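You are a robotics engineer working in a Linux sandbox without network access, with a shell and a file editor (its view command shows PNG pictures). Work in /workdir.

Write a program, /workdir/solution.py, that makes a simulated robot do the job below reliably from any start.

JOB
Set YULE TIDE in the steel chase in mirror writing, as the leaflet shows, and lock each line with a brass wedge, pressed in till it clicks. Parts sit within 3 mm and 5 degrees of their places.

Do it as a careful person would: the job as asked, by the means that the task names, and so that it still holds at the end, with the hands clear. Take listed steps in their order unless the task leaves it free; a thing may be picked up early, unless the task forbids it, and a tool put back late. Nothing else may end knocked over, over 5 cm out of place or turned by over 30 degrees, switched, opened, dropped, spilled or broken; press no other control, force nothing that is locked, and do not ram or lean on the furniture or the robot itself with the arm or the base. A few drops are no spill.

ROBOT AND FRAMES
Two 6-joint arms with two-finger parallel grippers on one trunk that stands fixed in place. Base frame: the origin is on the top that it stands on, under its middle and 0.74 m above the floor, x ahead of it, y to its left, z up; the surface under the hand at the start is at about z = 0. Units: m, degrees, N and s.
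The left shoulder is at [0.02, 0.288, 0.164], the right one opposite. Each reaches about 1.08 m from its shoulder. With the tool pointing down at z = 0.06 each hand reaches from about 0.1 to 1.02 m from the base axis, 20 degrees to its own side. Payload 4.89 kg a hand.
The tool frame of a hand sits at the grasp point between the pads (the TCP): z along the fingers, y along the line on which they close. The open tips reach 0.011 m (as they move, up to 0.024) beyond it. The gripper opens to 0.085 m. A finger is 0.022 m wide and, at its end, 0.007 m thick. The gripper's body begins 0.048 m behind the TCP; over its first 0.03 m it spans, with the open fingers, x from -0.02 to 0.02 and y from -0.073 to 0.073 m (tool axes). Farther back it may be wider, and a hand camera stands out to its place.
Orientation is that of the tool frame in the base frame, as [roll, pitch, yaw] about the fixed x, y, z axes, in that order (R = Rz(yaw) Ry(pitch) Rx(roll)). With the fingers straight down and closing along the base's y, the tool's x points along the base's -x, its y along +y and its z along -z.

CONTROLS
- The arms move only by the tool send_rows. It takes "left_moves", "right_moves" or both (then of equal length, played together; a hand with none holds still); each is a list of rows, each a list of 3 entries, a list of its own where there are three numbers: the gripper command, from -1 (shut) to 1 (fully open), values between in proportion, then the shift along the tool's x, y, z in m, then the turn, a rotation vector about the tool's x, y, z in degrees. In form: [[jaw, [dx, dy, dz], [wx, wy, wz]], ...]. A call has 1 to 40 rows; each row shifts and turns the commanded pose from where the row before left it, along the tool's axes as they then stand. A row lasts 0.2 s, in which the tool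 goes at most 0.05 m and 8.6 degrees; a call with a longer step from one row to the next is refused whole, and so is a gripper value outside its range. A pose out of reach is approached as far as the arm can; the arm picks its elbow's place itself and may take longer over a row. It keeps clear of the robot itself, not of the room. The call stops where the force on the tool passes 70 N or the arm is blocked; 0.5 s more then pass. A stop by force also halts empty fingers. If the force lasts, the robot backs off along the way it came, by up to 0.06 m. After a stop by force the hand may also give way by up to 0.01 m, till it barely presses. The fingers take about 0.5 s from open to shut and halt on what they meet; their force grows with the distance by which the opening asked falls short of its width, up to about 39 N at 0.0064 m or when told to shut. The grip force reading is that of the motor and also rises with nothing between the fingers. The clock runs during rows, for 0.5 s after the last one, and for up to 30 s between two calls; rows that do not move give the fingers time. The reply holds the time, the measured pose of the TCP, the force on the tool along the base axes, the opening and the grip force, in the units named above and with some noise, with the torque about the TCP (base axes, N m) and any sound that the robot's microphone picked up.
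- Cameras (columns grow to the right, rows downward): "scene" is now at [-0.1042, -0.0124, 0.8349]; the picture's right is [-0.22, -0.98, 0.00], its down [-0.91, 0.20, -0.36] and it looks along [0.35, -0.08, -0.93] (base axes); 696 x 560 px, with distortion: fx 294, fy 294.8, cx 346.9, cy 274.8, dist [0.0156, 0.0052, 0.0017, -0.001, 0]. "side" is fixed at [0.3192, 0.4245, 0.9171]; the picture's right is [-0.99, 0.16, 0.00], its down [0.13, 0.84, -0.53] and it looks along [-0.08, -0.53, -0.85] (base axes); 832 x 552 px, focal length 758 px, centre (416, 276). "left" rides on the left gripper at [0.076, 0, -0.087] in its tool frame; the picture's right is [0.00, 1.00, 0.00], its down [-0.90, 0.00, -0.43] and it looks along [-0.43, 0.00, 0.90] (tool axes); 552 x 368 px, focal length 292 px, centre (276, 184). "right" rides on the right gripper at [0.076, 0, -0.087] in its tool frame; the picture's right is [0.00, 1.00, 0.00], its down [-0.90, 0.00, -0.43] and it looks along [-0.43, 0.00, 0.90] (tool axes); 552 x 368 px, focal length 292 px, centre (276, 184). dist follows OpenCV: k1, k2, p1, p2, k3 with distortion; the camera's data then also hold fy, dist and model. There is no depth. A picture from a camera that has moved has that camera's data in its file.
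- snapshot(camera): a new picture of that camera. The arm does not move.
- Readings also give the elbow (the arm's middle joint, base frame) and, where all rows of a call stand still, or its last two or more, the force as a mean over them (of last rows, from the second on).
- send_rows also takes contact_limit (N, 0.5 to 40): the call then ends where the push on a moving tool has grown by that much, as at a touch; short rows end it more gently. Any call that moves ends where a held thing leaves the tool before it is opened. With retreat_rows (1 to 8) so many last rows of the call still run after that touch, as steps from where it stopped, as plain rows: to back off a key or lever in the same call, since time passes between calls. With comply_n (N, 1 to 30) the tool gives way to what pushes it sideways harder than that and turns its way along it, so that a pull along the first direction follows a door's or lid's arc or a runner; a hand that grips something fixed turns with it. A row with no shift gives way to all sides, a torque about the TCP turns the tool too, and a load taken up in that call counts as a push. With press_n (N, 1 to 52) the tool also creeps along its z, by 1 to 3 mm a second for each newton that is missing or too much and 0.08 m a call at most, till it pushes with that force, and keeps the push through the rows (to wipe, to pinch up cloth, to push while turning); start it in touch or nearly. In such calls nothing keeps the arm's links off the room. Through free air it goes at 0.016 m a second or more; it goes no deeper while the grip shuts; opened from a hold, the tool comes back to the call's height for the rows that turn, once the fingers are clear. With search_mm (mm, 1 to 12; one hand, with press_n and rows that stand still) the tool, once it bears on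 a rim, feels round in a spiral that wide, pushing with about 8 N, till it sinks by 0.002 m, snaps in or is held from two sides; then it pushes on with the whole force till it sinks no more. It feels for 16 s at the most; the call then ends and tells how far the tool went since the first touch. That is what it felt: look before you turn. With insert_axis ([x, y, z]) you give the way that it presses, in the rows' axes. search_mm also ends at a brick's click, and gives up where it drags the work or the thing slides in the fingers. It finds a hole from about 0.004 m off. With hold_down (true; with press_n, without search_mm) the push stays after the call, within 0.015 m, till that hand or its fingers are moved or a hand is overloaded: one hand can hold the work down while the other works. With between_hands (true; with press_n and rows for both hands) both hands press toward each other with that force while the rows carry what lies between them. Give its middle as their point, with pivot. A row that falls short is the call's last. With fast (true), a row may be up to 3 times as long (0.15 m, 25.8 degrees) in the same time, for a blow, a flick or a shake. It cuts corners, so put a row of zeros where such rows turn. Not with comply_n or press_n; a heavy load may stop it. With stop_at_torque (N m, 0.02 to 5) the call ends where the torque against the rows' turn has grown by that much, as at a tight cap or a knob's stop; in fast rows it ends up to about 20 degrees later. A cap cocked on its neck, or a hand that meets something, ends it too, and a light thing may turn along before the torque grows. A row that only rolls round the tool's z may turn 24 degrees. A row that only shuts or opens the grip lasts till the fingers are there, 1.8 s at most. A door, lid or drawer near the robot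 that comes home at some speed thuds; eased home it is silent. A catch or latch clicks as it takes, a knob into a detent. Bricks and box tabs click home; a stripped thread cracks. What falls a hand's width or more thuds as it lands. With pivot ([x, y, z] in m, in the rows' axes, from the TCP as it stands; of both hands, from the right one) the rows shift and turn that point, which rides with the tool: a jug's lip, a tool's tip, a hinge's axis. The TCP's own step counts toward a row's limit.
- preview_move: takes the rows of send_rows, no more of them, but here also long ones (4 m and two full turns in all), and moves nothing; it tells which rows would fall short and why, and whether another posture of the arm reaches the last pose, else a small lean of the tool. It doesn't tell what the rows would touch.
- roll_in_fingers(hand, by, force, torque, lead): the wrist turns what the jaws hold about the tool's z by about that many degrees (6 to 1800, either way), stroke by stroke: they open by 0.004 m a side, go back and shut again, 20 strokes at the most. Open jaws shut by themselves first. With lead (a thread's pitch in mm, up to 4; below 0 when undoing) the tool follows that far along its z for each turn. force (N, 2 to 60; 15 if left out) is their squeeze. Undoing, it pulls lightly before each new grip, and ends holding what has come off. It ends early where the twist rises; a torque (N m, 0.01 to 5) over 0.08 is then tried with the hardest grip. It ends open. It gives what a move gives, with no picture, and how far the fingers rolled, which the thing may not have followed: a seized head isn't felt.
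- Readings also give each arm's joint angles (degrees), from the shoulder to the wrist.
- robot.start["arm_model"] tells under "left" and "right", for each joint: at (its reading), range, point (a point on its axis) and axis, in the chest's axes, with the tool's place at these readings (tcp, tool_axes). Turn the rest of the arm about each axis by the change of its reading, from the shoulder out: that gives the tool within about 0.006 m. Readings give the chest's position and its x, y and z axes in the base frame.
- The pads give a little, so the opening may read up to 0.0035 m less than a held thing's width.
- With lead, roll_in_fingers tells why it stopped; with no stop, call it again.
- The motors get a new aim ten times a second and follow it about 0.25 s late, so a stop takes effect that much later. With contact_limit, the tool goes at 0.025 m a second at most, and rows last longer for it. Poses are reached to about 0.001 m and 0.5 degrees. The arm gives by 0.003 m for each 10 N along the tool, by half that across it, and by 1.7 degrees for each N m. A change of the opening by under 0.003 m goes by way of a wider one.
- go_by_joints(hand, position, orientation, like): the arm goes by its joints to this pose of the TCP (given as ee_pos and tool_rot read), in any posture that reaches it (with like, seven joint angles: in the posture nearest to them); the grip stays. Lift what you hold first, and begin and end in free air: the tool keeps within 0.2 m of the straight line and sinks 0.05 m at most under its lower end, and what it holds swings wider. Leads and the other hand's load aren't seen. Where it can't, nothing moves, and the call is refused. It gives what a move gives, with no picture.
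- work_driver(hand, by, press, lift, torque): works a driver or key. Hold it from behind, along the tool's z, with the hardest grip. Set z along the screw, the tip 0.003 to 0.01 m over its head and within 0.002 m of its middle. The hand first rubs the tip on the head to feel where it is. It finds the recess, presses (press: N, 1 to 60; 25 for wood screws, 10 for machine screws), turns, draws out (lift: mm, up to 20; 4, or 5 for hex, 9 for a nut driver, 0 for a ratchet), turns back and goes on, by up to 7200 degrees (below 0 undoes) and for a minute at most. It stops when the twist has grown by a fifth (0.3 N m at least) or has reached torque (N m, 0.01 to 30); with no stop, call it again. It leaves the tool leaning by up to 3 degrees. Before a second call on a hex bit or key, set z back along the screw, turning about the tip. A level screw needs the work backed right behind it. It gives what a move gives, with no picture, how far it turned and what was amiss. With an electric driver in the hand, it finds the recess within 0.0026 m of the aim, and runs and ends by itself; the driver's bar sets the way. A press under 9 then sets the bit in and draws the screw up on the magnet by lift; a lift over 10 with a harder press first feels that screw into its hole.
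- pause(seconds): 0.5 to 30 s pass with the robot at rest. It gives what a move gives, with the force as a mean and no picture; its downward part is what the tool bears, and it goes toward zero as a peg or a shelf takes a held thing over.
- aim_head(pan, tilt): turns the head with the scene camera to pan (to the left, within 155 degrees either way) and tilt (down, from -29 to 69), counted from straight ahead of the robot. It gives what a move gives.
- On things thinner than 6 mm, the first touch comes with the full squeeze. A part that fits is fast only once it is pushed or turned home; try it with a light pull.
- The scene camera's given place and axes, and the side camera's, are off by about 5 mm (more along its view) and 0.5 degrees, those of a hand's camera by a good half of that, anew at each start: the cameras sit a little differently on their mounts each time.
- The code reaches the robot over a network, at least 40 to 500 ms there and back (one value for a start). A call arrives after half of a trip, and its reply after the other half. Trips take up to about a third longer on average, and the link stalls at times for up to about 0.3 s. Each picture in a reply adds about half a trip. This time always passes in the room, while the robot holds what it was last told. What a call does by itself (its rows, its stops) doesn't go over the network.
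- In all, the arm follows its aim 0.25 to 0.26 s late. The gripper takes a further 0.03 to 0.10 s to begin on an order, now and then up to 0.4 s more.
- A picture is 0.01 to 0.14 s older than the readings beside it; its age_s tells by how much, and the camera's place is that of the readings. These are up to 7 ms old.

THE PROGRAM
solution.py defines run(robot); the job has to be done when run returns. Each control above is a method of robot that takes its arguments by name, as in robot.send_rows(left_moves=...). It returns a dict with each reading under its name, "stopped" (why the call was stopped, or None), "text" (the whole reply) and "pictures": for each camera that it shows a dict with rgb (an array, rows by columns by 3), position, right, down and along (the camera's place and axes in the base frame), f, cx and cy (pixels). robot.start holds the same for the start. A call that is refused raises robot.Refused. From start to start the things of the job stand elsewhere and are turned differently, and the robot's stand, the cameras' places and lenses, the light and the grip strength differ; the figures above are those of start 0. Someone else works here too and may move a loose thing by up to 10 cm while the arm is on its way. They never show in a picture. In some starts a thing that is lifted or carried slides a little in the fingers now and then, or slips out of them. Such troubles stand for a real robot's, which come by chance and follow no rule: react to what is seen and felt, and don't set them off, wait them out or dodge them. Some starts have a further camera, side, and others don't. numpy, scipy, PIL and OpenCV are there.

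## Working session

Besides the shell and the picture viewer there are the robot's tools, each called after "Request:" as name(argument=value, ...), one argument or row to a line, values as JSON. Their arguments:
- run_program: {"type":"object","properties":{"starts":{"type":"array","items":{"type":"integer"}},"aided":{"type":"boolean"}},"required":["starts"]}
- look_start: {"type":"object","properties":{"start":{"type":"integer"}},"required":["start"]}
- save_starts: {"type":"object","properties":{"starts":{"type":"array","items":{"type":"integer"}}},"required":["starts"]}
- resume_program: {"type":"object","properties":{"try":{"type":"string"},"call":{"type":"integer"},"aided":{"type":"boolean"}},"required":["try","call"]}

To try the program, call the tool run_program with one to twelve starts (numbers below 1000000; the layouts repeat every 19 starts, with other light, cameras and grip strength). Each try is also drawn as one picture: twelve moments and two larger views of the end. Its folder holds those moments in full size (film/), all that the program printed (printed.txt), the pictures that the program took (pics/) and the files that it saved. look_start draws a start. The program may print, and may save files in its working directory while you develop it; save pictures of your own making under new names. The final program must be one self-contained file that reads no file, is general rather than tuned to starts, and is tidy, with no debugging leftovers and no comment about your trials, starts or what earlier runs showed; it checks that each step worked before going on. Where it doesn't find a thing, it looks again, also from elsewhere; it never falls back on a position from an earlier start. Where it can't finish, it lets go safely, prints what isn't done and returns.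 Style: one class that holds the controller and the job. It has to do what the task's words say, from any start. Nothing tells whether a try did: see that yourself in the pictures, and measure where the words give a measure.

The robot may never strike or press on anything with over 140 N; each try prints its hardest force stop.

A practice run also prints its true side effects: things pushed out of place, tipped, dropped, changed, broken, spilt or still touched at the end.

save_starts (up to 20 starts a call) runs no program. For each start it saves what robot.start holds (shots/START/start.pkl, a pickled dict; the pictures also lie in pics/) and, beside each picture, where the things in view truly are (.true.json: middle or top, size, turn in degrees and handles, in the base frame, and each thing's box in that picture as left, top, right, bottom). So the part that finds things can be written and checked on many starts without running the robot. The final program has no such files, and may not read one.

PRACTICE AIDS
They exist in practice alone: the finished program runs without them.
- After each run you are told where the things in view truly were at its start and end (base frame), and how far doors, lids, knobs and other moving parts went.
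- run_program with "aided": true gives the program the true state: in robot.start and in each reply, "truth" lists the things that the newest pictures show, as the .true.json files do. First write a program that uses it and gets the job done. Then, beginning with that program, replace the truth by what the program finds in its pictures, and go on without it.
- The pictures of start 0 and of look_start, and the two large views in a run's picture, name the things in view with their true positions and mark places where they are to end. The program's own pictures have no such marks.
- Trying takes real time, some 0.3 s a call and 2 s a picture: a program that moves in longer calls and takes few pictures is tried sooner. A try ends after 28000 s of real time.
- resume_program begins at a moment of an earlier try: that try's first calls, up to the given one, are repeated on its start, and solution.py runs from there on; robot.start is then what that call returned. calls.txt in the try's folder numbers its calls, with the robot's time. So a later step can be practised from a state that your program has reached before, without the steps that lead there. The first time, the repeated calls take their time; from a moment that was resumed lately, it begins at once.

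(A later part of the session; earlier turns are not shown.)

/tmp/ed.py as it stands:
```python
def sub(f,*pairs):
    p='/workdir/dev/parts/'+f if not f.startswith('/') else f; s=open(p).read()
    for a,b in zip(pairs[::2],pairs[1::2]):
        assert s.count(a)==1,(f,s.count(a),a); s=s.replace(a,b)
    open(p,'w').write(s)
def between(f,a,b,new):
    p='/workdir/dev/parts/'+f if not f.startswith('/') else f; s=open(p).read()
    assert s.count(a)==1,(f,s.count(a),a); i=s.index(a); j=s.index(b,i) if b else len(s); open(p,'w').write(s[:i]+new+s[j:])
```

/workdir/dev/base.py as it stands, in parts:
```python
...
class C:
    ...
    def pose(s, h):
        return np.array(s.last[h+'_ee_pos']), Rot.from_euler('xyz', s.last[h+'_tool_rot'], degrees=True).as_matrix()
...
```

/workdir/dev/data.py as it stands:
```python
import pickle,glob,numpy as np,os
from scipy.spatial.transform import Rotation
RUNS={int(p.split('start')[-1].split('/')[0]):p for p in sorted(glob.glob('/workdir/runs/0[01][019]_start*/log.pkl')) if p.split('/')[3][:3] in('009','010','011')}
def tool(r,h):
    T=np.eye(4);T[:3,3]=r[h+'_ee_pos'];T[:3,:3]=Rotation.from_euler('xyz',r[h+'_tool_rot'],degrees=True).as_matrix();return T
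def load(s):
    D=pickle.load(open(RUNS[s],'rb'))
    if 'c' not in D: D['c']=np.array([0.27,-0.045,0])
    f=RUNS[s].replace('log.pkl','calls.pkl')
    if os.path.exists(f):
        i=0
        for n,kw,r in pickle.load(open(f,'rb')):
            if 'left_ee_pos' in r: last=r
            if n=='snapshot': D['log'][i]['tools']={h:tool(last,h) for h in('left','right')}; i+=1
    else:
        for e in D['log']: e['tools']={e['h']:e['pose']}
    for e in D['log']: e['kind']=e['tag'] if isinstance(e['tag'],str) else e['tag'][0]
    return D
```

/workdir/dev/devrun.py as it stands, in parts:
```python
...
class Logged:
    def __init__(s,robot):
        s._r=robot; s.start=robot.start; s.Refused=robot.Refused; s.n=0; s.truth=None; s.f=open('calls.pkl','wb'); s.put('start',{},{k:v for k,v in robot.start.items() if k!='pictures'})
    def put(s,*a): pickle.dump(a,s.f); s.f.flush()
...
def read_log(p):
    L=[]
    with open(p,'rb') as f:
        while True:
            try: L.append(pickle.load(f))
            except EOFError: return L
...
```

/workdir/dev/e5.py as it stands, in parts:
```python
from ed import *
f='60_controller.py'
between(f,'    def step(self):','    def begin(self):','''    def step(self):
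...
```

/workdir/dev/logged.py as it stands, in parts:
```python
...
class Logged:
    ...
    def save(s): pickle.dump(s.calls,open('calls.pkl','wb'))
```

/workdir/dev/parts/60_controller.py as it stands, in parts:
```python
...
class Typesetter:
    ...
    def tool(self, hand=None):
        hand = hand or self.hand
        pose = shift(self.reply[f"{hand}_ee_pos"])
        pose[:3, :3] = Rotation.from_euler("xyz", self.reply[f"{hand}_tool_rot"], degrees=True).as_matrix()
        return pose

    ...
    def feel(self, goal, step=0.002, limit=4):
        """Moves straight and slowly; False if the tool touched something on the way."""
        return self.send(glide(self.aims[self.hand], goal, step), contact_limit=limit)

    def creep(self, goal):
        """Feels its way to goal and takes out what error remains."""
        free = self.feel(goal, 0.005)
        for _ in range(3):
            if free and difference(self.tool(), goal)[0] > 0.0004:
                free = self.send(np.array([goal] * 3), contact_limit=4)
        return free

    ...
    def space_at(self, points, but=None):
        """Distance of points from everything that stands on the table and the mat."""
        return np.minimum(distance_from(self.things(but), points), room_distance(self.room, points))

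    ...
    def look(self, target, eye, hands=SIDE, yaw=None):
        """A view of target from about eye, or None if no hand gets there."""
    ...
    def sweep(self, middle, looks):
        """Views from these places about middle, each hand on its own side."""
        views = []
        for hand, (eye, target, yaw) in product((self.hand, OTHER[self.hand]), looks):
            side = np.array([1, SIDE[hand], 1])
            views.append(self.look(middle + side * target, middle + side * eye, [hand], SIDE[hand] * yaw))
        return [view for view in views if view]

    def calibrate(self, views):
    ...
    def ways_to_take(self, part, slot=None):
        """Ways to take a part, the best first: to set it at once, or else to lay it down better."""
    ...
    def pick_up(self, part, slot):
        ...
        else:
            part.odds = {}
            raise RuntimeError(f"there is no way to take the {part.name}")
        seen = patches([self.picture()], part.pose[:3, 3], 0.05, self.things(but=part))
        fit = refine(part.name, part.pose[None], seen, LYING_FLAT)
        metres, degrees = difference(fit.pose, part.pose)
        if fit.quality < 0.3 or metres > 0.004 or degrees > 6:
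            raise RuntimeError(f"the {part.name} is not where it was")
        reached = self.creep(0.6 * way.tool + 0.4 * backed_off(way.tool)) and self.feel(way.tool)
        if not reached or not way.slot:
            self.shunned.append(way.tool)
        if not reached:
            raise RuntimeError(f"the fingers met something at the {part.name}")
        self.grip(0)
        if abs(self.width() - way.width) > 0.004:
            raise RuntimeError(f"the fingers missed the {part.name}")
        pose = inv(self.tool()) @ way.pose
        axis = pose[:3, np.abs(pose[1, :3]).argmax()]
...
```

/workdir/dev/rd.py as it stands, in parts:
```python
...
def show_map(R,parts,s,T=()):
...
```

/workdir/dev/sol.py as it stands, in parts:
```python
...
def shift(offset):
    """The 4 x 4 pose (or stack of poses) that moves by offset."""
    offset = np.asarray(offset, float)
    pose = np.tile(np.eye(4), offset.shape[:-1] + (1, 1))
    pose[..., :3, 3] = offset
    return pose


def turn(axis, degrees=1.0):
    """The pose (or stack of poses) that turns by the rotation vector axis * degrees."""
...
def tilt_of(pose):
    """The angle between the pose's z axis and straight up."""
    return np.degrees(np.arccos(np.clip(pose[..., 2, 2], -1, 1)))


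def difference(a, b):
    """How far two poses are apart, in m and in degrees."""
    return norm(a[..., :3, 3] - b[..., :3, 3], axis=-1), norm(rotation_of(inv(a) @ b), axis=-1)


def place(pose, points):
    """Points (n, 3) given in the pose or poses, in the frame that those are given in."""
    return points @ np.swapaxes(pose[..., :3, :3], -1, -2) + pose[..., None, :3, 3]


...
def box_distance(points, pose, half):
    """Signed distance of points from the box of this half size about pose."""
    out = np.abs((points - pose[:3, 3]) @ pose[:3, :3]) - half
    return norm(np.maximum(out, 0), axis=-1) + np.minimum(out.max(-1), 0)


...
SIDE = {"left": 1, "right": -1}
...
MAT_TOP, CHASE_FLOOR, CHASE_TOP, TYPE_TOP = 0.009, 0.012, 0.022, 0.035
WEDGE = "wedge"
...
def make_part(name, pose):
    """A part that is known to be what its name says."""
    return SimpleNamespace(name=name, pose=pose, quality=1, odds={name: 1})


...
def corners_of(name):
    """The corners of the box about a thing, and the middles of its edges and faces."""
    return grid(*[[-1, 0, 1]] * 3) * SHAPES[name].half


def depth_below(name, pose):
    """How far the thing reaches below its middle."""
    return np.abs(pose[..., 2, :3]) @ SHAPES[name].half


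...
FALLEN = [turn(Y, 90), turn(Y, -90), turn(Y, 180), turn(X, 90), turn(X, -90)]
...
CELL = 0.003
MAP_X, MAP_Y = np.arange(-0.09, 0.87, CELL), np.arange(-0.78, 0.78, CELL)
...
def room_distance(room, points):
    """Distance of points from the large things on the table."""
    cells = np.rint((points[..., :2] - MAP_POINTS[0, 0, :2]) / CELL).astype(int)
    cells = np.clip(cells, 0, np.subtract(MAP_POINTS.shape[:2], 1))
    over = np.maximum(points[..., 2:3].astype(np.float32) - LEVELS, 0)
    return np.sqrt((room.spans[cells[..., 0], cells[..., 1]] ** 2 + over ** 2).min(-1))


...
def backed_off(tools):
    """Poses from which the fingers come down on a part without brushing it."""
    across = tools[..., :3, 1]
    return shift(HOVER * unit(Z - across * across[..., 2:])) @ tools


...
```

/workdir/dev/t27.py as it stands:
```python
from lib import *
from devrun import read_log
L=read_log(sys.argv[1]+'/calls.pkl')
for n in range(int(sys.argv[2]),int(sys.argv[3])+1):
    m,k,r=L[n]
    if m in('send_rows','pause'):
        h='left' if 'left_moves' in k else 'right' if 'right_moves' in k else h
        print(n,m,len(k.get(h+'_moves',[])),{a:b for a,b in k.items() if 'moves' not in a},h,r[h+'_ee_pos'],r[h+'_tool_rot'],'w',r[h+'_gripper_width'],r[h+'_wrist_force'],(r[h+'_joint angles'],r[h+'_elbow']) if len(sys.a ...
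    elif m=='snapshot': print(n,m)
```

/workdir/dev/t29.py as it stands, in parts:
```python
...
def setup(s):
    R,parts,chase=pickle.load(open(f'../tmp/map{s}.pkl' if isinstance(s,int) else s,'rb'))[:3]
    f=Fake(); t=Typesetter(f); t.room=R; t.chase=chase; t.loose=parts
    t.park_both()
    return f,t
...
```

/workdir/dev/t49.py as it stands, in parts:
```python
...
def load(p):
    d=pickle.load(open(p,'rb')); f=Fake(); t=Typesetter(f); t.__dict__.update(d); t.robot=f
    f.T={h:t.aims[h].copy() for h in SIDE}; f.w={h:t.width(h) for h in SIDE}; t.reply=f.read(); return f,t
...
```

View /workdir/tmp/m.png

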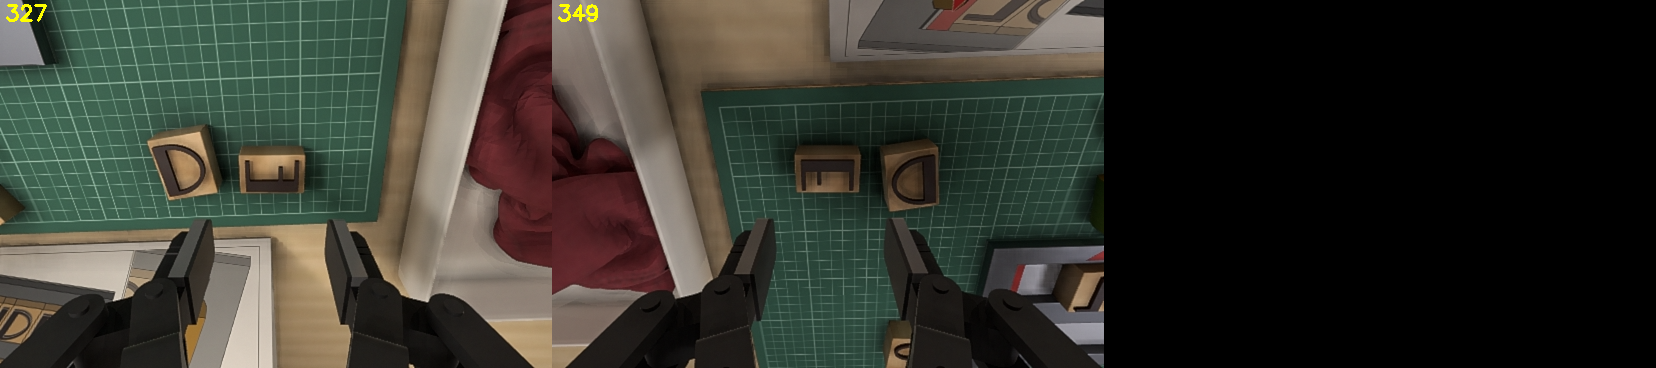

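```bash
cd /workdir/dev; sed -i "s/^for /h='left'\nfor /" t27.py; cat t27.py | head -12; python t27.py ../runs/022_start139 323 334 | cut -c1-330; python t27.py ../runs/022_start139 348 355 | cut -c1-330; python - <<'E'
from devrun import *
L=read_log('../runs/022_start141/calls.pkl')
for n in (341,343): print(n,L[n][2]['text'][:900])
L=read_log('../runs/022_start139/calls.pkl')
for t in L[327][2]['truth']:
    if 'block' in t['name']: print({k:t[k] for k in('name','centre','yaw')})
E
```

```text
from lib import *
from devrun import read_log
L=read_log(sys.argv[1]+'/calls.pkl')
h='left'
for n in range(int(sys.argv[2]),int(sys.argv[3])+1):
    m,k,r=L[n]
    if m in('send_rows','pause'):
        h='left' if 'left_moves' in k else 'right' if 'right_moves' in k else h
        print(n,m,len(k.get(h+'_moves',[])),{a:b for a,b in k.items() if 'moves' not in a},h,r[h+'_ee_pos'],r[h+'_tool_rot'],'w',r[h+'_gripper_width'],r[h+'_wrist_force'],(r[h+'_joint angles'],r[h+'_elbow']) if len(sys.argv)>4 else '',str(r['stopped'] or '')[:60])
    elif m=='snapshot': print(n,m)
323 send_rows 1 {} left [0.4588, 0.2595, 0.0976] [-180.0, 19.8, -90.1] w 0.0501 [-0.3, -0.3, 0.8]  
325 send_rows 14 {} left [0.4632, 0.2683, 0.1143] [179.9, 0.0, 177.7] w 0.0501 [0.7, 0.6, -0.7]  
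326 pause 0 {'seconds': 0.5} left [0.4635, 0.2683, 0.1143] [179.9, 0.0, 177.7] w 0.0501 [0.1, -0.4, 0.7]  
327 snapshot
328 send_rows 9 {'contact_limit': 4} left [0.461, 0.2684, 0.0722] [179.9, 0.0, 177.7] w 0.0501 [0.3, 0.4, 0.1]  
329 send_rows 3 {'contact_limit': 4} left [0.463, 0.2679, 0.0718] [179.9, 0.0, 177.7] w 0.0501 [0.7, -0.3, 0.2]  
330 send_rows 3 {'contact_limit': 4} left [0.4625, 0.2689, 0.0717] [179.9, 0.0, 177.7] w 0.0501 [-0.6, 0.2, -0.5]  
331 send_rows 3 {'contact_limit': 4} left [0.4624, 0.2687, 0.0727] [179.9, 0.0, 177.7] w 0.0501 [-0.1, 0.2, 0.5]  
332 send_rows 15 {'contact_limit': 4} left [0.4624, 0.2678, 0.0438] [180.0, 0.0, 177.7] w 0.0501 [-0.1, 0.0, 0.9]  stopped in row 15 (left hand): the force on the tool changed
333 send_rows 3 {} left [0.4606, 0.2683, 0.1107] [179.9, 0.2, 177.7] w 0.0501 [-0.1, 0.2, -0.1]  
334 send_rows 1 {} left [0.4606, 0.2682, 0.1104] [179.9, 0.1, 177.7] w 0.085 [0.1, -0.2, 0.2]  
348 pause 0 {'seconds': 0.5} left [0.4209, 0.449, 0.3109] [-179.8, 0.0, 179.9] w 0.085 [-0.1, 0.4, 0.2]  
349 snapshot
350 send_rows 9 {'contact_limit': 4} right [0.4627, 0.2684, 0.0729] [-179.9, -0.1, -1.9] w 0.0497 [0.3, 0.8, 0.5]  
351 send_rows 3 {'contact_limit': 4} right [0.4622, 0.2692, 0.0718] [-179.9, -0.1, -1.9] w 0.0497 [0.2, -0.1, 0.2]  
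352 send_rows 3 {'contact_limit': 4} right [0.4626, 0.2683, 0.072] [-179.9, -0.1, -1.9] w 0.0497 [0.6, -0.4, 1.3]  
353 send_rows 15 {'contact_limit': 4} right [0.4622, 0.2685, 0.0439] [-179.9, -0.1, -1.9] w 0.0497 [-0.2, -0.2, 1.0]  stopped in row 15 (right hand): the force on the tool change
354 send_rows 3 {} right [0.4628, 0.2677, 0.1079] [-179.9, -0.1, -1.9] w 0.0497 [-0.3, 0.2, -1.0]  
355 send_rows 1 {} right [0.4629, 0.2678, 0.1079] [-179.9, -0.1, -1.9] w 0.0851 [0.8, -0.4, 0.0]  
341 every row is in reach
343 clock: 540.0
left_ee_pos: [0.4192, 0.3305, 0.3076]
left_tool_rot: [-179.9, -0.1, 180.0]
left_wrist_force: [1.2, -0.5, 0.0]
left_ft_torque: [0.01, -0.01, -0.01]
left_gripper_width: 0.085
left_grasp_force: 0.0
left_joint angles: [-7.3, -20.1, 0.0, 112.0, 91.8, 89.9, -7.3]
left_elbow: [-0.0839, 0.3952, 0.5641]
right_ee_pos: [0.2228, -0.4148, 0.1598]
right_tool_rot: [-172.6, 17.5, 25.1]
right_wrist_force: [0.3, 0.5, -0.7]
right_ft_torque: [-0.02, 0.01, 0.0]
right_gripper_width: 0.0853
right_grasp_force: 0.1
right_joint angles: [-31.9, -41.5, 0.0, 141.2, 83.8, 100.4, 125.6]
right_elbow: [-0.1748, -0.265, 0.4805]
right hand out of reach, approached as far as the arm can: row 4 (row 4: the arm would meet the robot's body; short by 0.001 m and 4.0 degrees)
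right joints allow a turn about the tool's z of: [50.0, -180.0]
chest position: [0.0001, 0.0001, 0.1641]
chest axes: [[1.0, 0.0, 0.0], [0.0, 
{'name': 'letter y block', 'centre': [0.354, 0.005, 0.024], 'yaw': -90.0}
{'name': 'letter u block', 'centre': [0.354, 0.037, 0.024], 'yaw': -90.0}
{'name': 'letter l block', 'centre': [0.354, 0.064, 0.024], 'yaw': -90.0}
{'name': 'letter e block', 'centre': [0.488, 0.058, 0.021], 'yaw': -153.0}
{'name': 'letter t block', 'centre': [0.126, -0.153, 0.012], 'yaw': -101.0}
{'name': 'letter i block', 'centre': [0.216, 0.032, 0.021], 'yaw': -175.0}
{'name': 'letter d block', 'centre': [0.455, 0.213, 0.021], 'yaw': -82.0}
{'name': 'letter e block', 'centre': [0.462, 0.269, 0.021], 'yaw': -2.0}
{'name': 'letter p block', 'centre': [0.28, 0.205, 0.021], 'yaw': -96.0}
```

```bash
cd /workdir/dev; cat t31.py; cat all.sh; cat lib.py | head -80
```

```text
# coverage: for which part poses is there a way to take it
from t29 import *
from rd import show_map
for s in map(int,sys.argv[1:]):
    f,t=setup(s); rng=np.random.default_rng(s); c=t.chase[:3,3]; res=[]; t0=time.time(); t.loose=[]
    while len(res)<110:
        name=rng.choice(list('YULETID')+[WEDGE]*2); p=c+[rng.uniform(-0.22,0.25),rng.choice([-1,1])*rng.uniform(0.2,0.38),0]
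        if min(np.hypot(p[0]-0.06,abs(p[1])-0.42)-0.14,p[0]-0.07)<0: continue
        e=box_distance(p,t.room.mat.pose,t.room.mat.half+Z); pose=shift(p+Z*(SHAPES[name].half[2]+(MAT_TOP if e<0.02 else 0)))@turn(Z,rng.uniform(0,360))
        if t.space_at(place(pose,corners_of(name))).min()<0.004: continue
        part=make_part(name,pose); t.loose=[part]; slot=[q for q in t.slots if q.name==name][0]
        w=next(t.ways_to_take(part,slot),None); res.append((part,w)); t.loose=[]
    im=show_map(t.room,[],s)
    for p,w in res:
        q=place(p.pose,grid([-1,1],[-1,1],[0])*SHAPES[p.name].half); q=np.int32(np.round((q[:,1::-1]-[MAP_Y[0],MAP_X[0]])/CELL*2+0.5)); q=np.int32([len(MAP_Y)*2-1-60,len(MAP_X)*2-1-40]-q)
        cv2.polylines(im,[cv2.convexHull(q)],True,(255,0,0) if w is None else (0,170,0) if w.cost<10 else (150,150,150),2 if w is None else 1)
    cv2.imwrite(f'../tmp/cov{s}.png',im[...,::-1]); print(s,'no way',sum(w is None for p,w in res),'of',len(res),'%.0f s'%(time.time()-t0)); pickle.dump([p for p,w in res if w is None],open(f'../tmp/noway{s}.pkl','wb'))
#!/bin/bash
# usage: all.sh script.py starts...
f=$1; shift; A=(); B=(); i=0
for s in "$@"; do if ((i++%2)); then B+=($s); else A+=($s); fi; done
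export OMP_NUM_THREADS=1 OPENBLAS_NUM_THREADS=1 OPENCV_FOR_THREADS_NUM=1
python $f "${A[@]}" > ../tmp/o1.txt 2>&1 & python $f "${B[@]}" > ../tmp/o2.txt 2>&1; wait; cat ../tmp/o1.txt ../tmp/o2.txt
import glob,sys,time,pickle
sys.path.insert(0,'/workdir/dev')
import sol
from sol import *
from data import load,RUNS
from geo import save
np.set_printoptions(suppress=True,precision=4,linewidth=170)
def views_of(D,mounts=None):
    G={};V=[]
    for e in D['log']:
        G[e['h']]=G[e['h']] if e['h'] in G else white_balance(e['pic']['rgb'])
        v=make_view(e['pic'],e['h'],mounts[e['h']] if mounts else np.eye(4),G[e['h']],robot_balls(e['tools'],dict.fromkeys(SIDE,OPEN),e['h'])); v.kind=e['kind']; v.tag=e['tag']; v.truth=e['truth']; V.append(v)
    return V
def name_of(t):
    n=t['name']; return 'wedge' if 'wedge' in n else n.split()[1].upper() if 'block' in n else 'chase' if 'chase' in n else None
def draw(name,pose,p,sc=2,col=(255,0,255),im=None):
    if im is None:
        rgb=cv2.warpPerspective(p.view.rgb,p.warp,p.clear.shape,flags=cv2.INTER_CUBIC)
        im=cv2.resize(np.clip(rgb*p.view.gains*(0.6+0.4*p.clear[...,None]),0,255).astype(np.uint8),None,fx=sc,fy=sc,interpolation=cv2.INTER_CUBIC)
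    if name is None: return im
    E=SHAPES[name].edges; L=inv(p.camera)@pose; eye=inv(L)[:3,3]
    for e in E:
        l,r=(eye-e[:3])@e[6:9]>0,(eye-e[:3])@e[9:12]>0
        if (l!=r or (l and e[13])):
            q=place(L,np.array([e[:3]-e[3:6]/4,e[:3]+e[3:6]/4])); q=(q[:,:2]/q[:,2:]*p.focal+len(p.clear)/2+0.5)*sc-0.5
            cv2.line(im,*[tuple(int(a) for a in w*16) for w in q],col,1,cv2.LINE_AA,4)
    return im
ALL=[n for l in LINES for n in l[2]]
```

```bash
cd /workdir/dev; python - <<'E'
from ed import *
sub('60_controller.py',
'''        reached = self.creep(0.6 * way.tool + 0.4 * backed_off(way.tool)) and self.feel(way.tool)
''','''        if self.creep(0.6 * way.tool + 0.4 * backed_off(way.tool)):
            self.feel(way.tool)
        reached = not self.reply["stopped"] or difference(self.tool(), way.tool)[0] < 0.0015
''')
E
./build.sh
cat > t56.py <<'E'
# coverage on the newest maps, whole region where parts may start, all attitudes
from t29 import *
from rd import show_map
for s in sys.argv[1:]:
    path=glob.glob(f'../runs/02[1-9]_start{s}/room1.pkl')[-1]
    f,t=setup(path); rng=np.random.default_rng(int(s)); c=t.chase[:3,3]; res=[]; t0=time.time(); orig=t.loose; t.loose=[]
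    while len(res)<120:
        name=rng.choice(list('YULETID')+[WEDGE]*2); p=c+[rng.uniform(-0.22,0.26),rng.choice([-1,1])*rng.uniform(0.0,0.38),0]
        if abs(p[1]-c[1])<0.2 and abs(p[0]-c[0])<0.17: continue
        if min(np.hypot(p[0]-0.06,abs(p[1])-0.42)-0.14,p[0]-0.07)<0: continue
        att=np.eye(4) if rng.random()<0.8 else FALLEN[rng.choice([0,1,0,1,2,3])]
        e=box_distance(p,t.room.mat.pose,t.room.mat.half+Z); pose=shift(p+Z*(depth_below(name,att)+(MAT_TOP if e<0.02 else 0)))@turn(Z,rng.uniform(0,360))@att
        if t.space_at(place(pose,corners_of(name))).min()<0.004: continue
        part=make_part(name,pose); t.loose=[part]; slot=[q for q in t.slots if q.name==name][0]
        w=next(t.ways_to_take(part,slot),None); res.append((part,w)); t.loose=[]
    im=show_map(t.room,[],s)
    for p,w in res:
        q=place(p.pose,corners_of(p.name)); q=np.int32(np.round((q[:,1::-1]-[MAP_Y[0],MAP_X[0]])/CELL*2+0.5)); q=np.int32([len(MAP_Y)*2-1-60,len(MAP_X)*2-1-40]-q)
        cv2.polylines(im,[cv2.convexHull(q)],True,((255,0,0) if tilt_of(p.pose)<45 else (255,0,255)) if w is None else (0,170,0) if w.cost<10 else (150,150,150),2 if w is None else 1)
    cv2.imwrite(f'../tmp/cov{s}.png',im[...,::-1]); print(s,c.round(2),'no way',sum(w is None for p,w in res),'of',len(res),'%.0f s'%(time.time()-t0)); pickle.dump([p for p,w in res if w is None],open(f'../tmp/noway{s}.pkl','wb'))
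E
timeout 560 ./all.sh t56.py 127 134 137 133 136 138
python - <<'E'
from t29 import *
P=[]
for s in range(119,142):
    g=glob.glob(f'../runs/02[1-9]_start{s}/room1.pkl')
    if not g or s>137: continue
    R,parts,chase=pickle.load(open(g[-1],'rb'))[:3]
    P+=[(s,p.name,*(p.pose[:2,3]-chase[:2,3]),*p.pose[:2,3],tilt_of(p.pose),float(room_distance(R,place(p.pose,corners_of(p.name))).min())) for p in parts if p.name not in 'VFP' and p.quality>0.55]
A=np.array([p[2:] for p in P]); print(len(A),A.min(0),A.max(0)); print('fallen',(A[:,4]>45).sum(),'tilted',((A[:,4]>5)&(A[:,4]<45)).sum())
for p in sorted(P,key=lambda p:p[-1])[:16]: print(p[0],p[1],np.round(p[2:],3))
E
```

```text
1486 sol.py
186 [-0.1944 -0.3741  0.0771 -0.4129  0.      0.    ] [ 0.2393  0.3307  0.5601  0.374  90.      0.344 ]
fallen 10 tilted 24
137 wedge [ 0.105 -0.309  0.326 -0.305 90.     0.   ]
123 wedge [ 0.038 -0.306  0.307 -0.35  90.     0.004]
128 I [0.023 0.286 0.343 0.291 0.    0.012]
131 E [ 0.065 -0.283  0.334 -0.328  0.     0.012]
126 D [0.18  0.277 0.451 0.281 0.    0.015]
119 wedge [ 0.176 -0.074  0.494 -0.02   2.232  0.018]
126 E [ 0.102 -0.286  0.373 -0.282  0.     0.018]
126 Y [0.167 0.081 0.437 0.085 0.    0.018]
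131 wedge [ 0.179 -0.089  0.448 -0.134 13.132  0.018]
120 Y [0.184 0.277 0.504 0.333 0.    0.021]
130 U [ 0.019 -0.279  0.289 -0.274  0.     0.021]
132 Y [ 0.164  0.024  0.435 -0.072  0.     0.021]
136 E [0.239 0.26  0.56  0.265 0.    0.021]
137 D [ 0.201  0.275  0.421  0.28  20.451  0.021]
120 E [0.168 0.003 0.488 0.059 0.    0.024]
125 I [0.183 0.276 0.452 0.23  0.    0.024]
```

```bash
cd /workdir/dev; cat ../tmp/o1.txt ../tmp/o2.txt; ls -la ../tmp/cov1*.png; ps aux | grep t56 | head; nproc
```

```text
-rw-r--r-- 1 agent agent 60163 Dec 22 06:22 ../tmp/cov127.png
-rw-r--r-- 1 agent agent 61815 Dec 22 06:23 ../tmp/cov134.png
-rw-r--r-- 1 agent agent 59295 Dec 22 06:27 ../tmp/cov137.png
-rw-r--r-- 1 agent agent 62250 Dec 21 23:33 ../tmp/cov16.png
agent     9531  0.0  0.0   4320  2660 ?        S    06:27   0:00 grep t56
2
```

```bash
cd /workdir/dev; python - <<'E'
from PIL import Image
import numpy as np
ims=[np.array(Image.open(f'../tmp/cov{s}.png')) for s in (127,134,137)]
print([i.shape for i in ims])
Image.fromarray(np.vstack([i[100:] for i in ims])).save('../tmp/m3.png')
E
```

```text
[(600, 920, 3), (600, 920, 3), (600, 920, 3)]
```

View /workdir/tmp/m3.png

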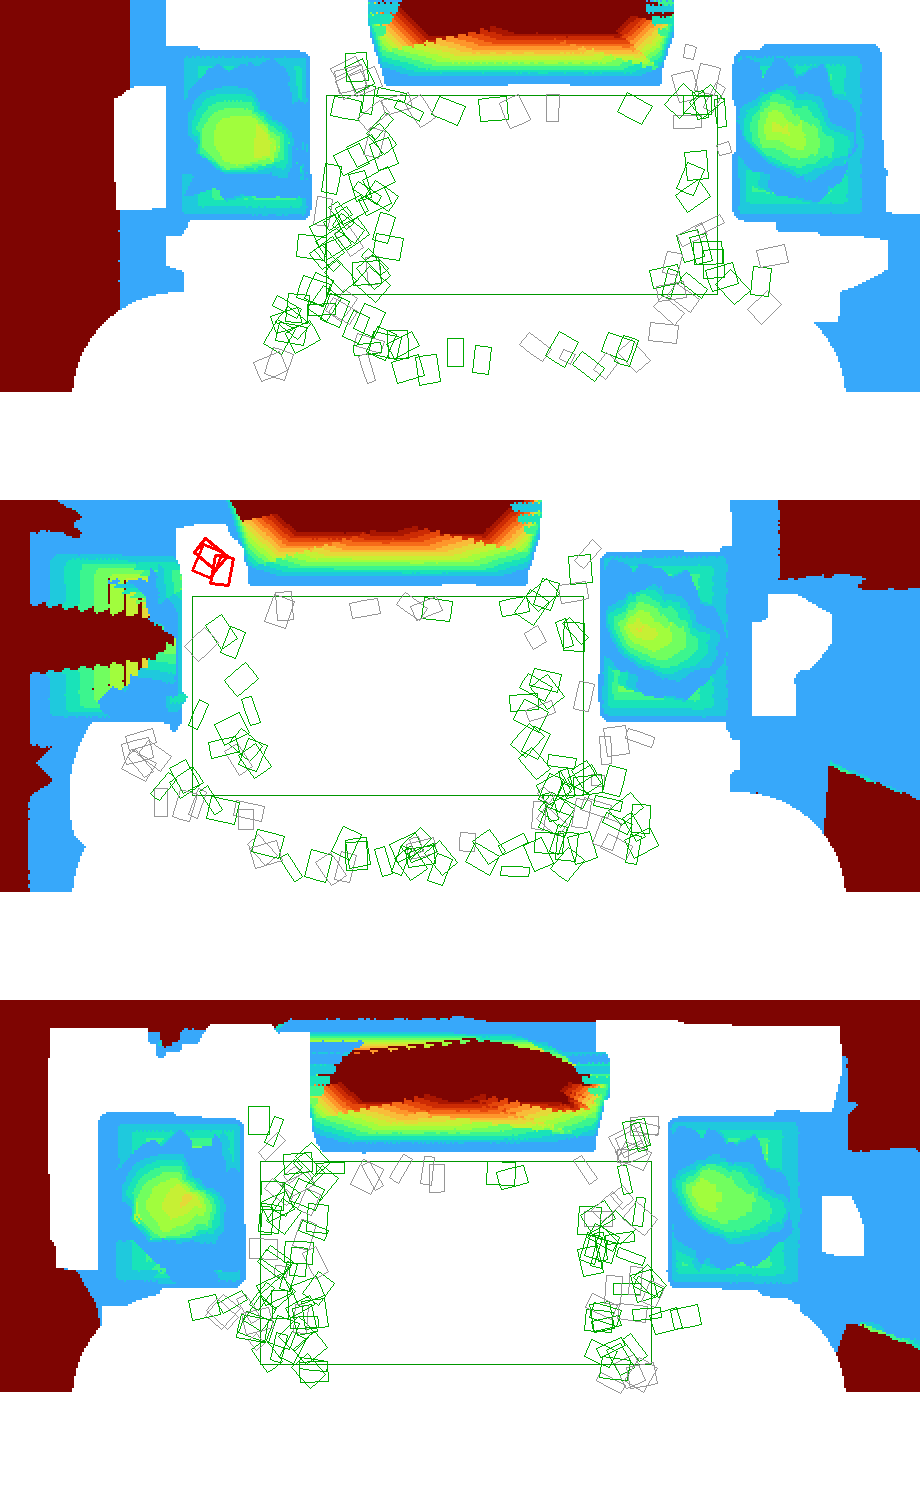

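```bash
cd /workdir/dev; head -8 ../runs/022_start134/trace.txt | cut -c1-200; python - <<'E'
from rd import *
from PIL import Image
from devrun import read_log
L=read_log('../runs/022_start134/calls.pkl')
ims=[]
for n,(m,k,r) in enumerate(L[:130]):
    if m=='snapshot' and k['camera']=='left':
        p=r['pictures']['left']; im=p['rgb'].copy(); cv2.putText(im,f"{n} {np.round(p['position'],2)}",(5,20),0,0.6,(255,255,0),2); ims.append(im)
print(len(ims))
ims=ims[:9]+[0*ims[0]]*max(0,9-len(ims))
Image.fromarray(np.vstack([np.hstack(ims[i:i+3]) for i in (0,3,6)])).save('../tmp/m3.png')
R=pickle.load(open('../runs/022_start134/room1.pkl','rb'))[0]; print(R.low,R.high)
E
```

```text
[20]     look from [0.52 0.52 0.41] -> None
[38]     look from [ 0.65 -0.37  0.37] -> [ 0.61 -0.33  0.41]
[78]     look from [0.65 0.57 0.37] -> None
[78]     look from [0.45 0.64 0.37] -> None
[78]     look from [0.3  0.46 0.37] -> None
[126] SURVEY 1 cpu 36 chase [0.3202 0.1056] -90.12 V(450,-124 t0 q0.91) D(184,193 t0 q0.82) Y(443,53 t0 q0.88) P(280,256 t0 q0.84) U(127,-85 t0 q0.76) E(464,145 t0 q0.77) E(290,-21 t0 q0.77) F(370,-44
[136]   identify 2 Y t0 q0.90 sure [0.443 0.053 0.02 ] {} | true Y t0 err [ 0.1  0.9 -0.5] dyaw 0.6
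[136]   way Y left c0.2 SET lean0 ax1 sp14
11
[-1.    -0.536] [0.701 0.545]
```

View /workdir/tmp/m3.png

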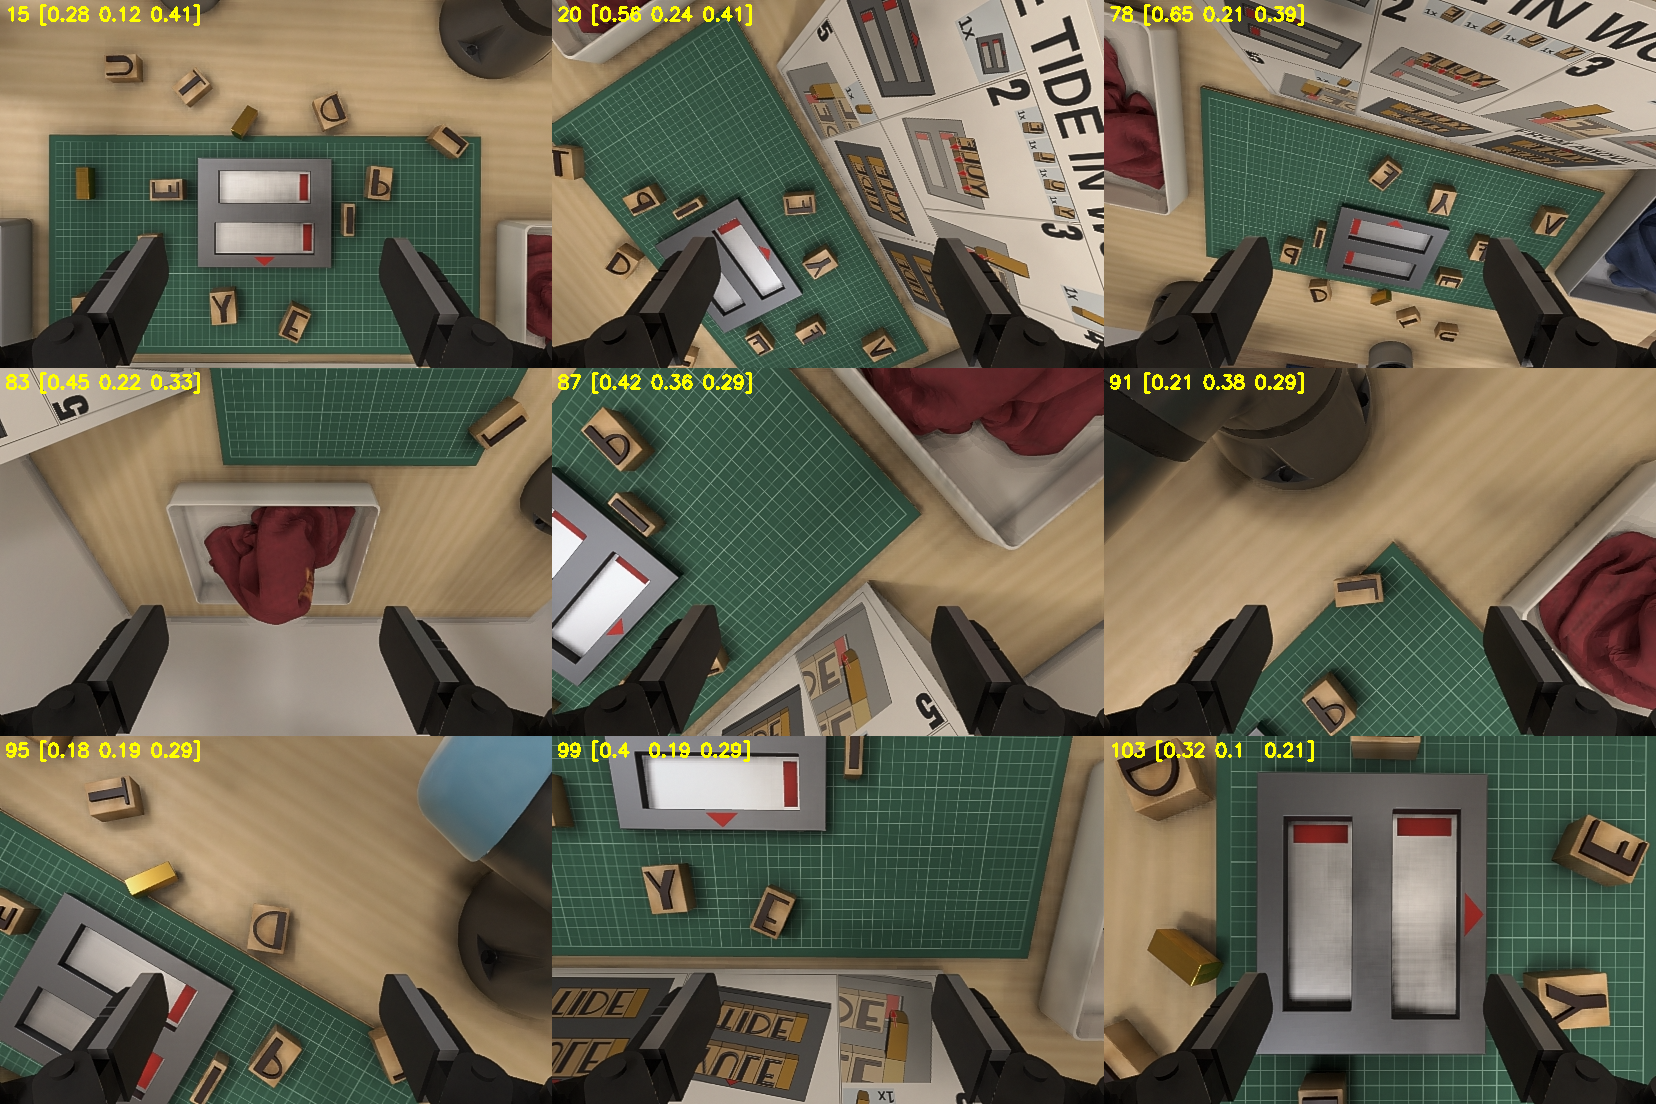

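```bash
cd /workdir/dev; python - <<'E'
from ed import *
sub('60_controller.py',
'''        """Views from these places about middle, each hand on its own side."""
''','''        """Views from these places about middle or, failing that, farther in; each hand keeps to
        its own side."""
''',
'''            views.append(self.look(middle + side * target, middle + side * eye, [hand], SIDE[hand] * yaw))
        return [view for view in views if view]
''','''            for inward in (0 * Y, 0.1 * Y):
                if view := self.look(middle + side * target, middle + side * (eye - inward), [hand], SIDE[hand] * yaw):
                    views.append(view)
                    break
        return views
''')
E
./build.sh; awk 'length>120' sol.py
```

```text
1490 sol.py
```

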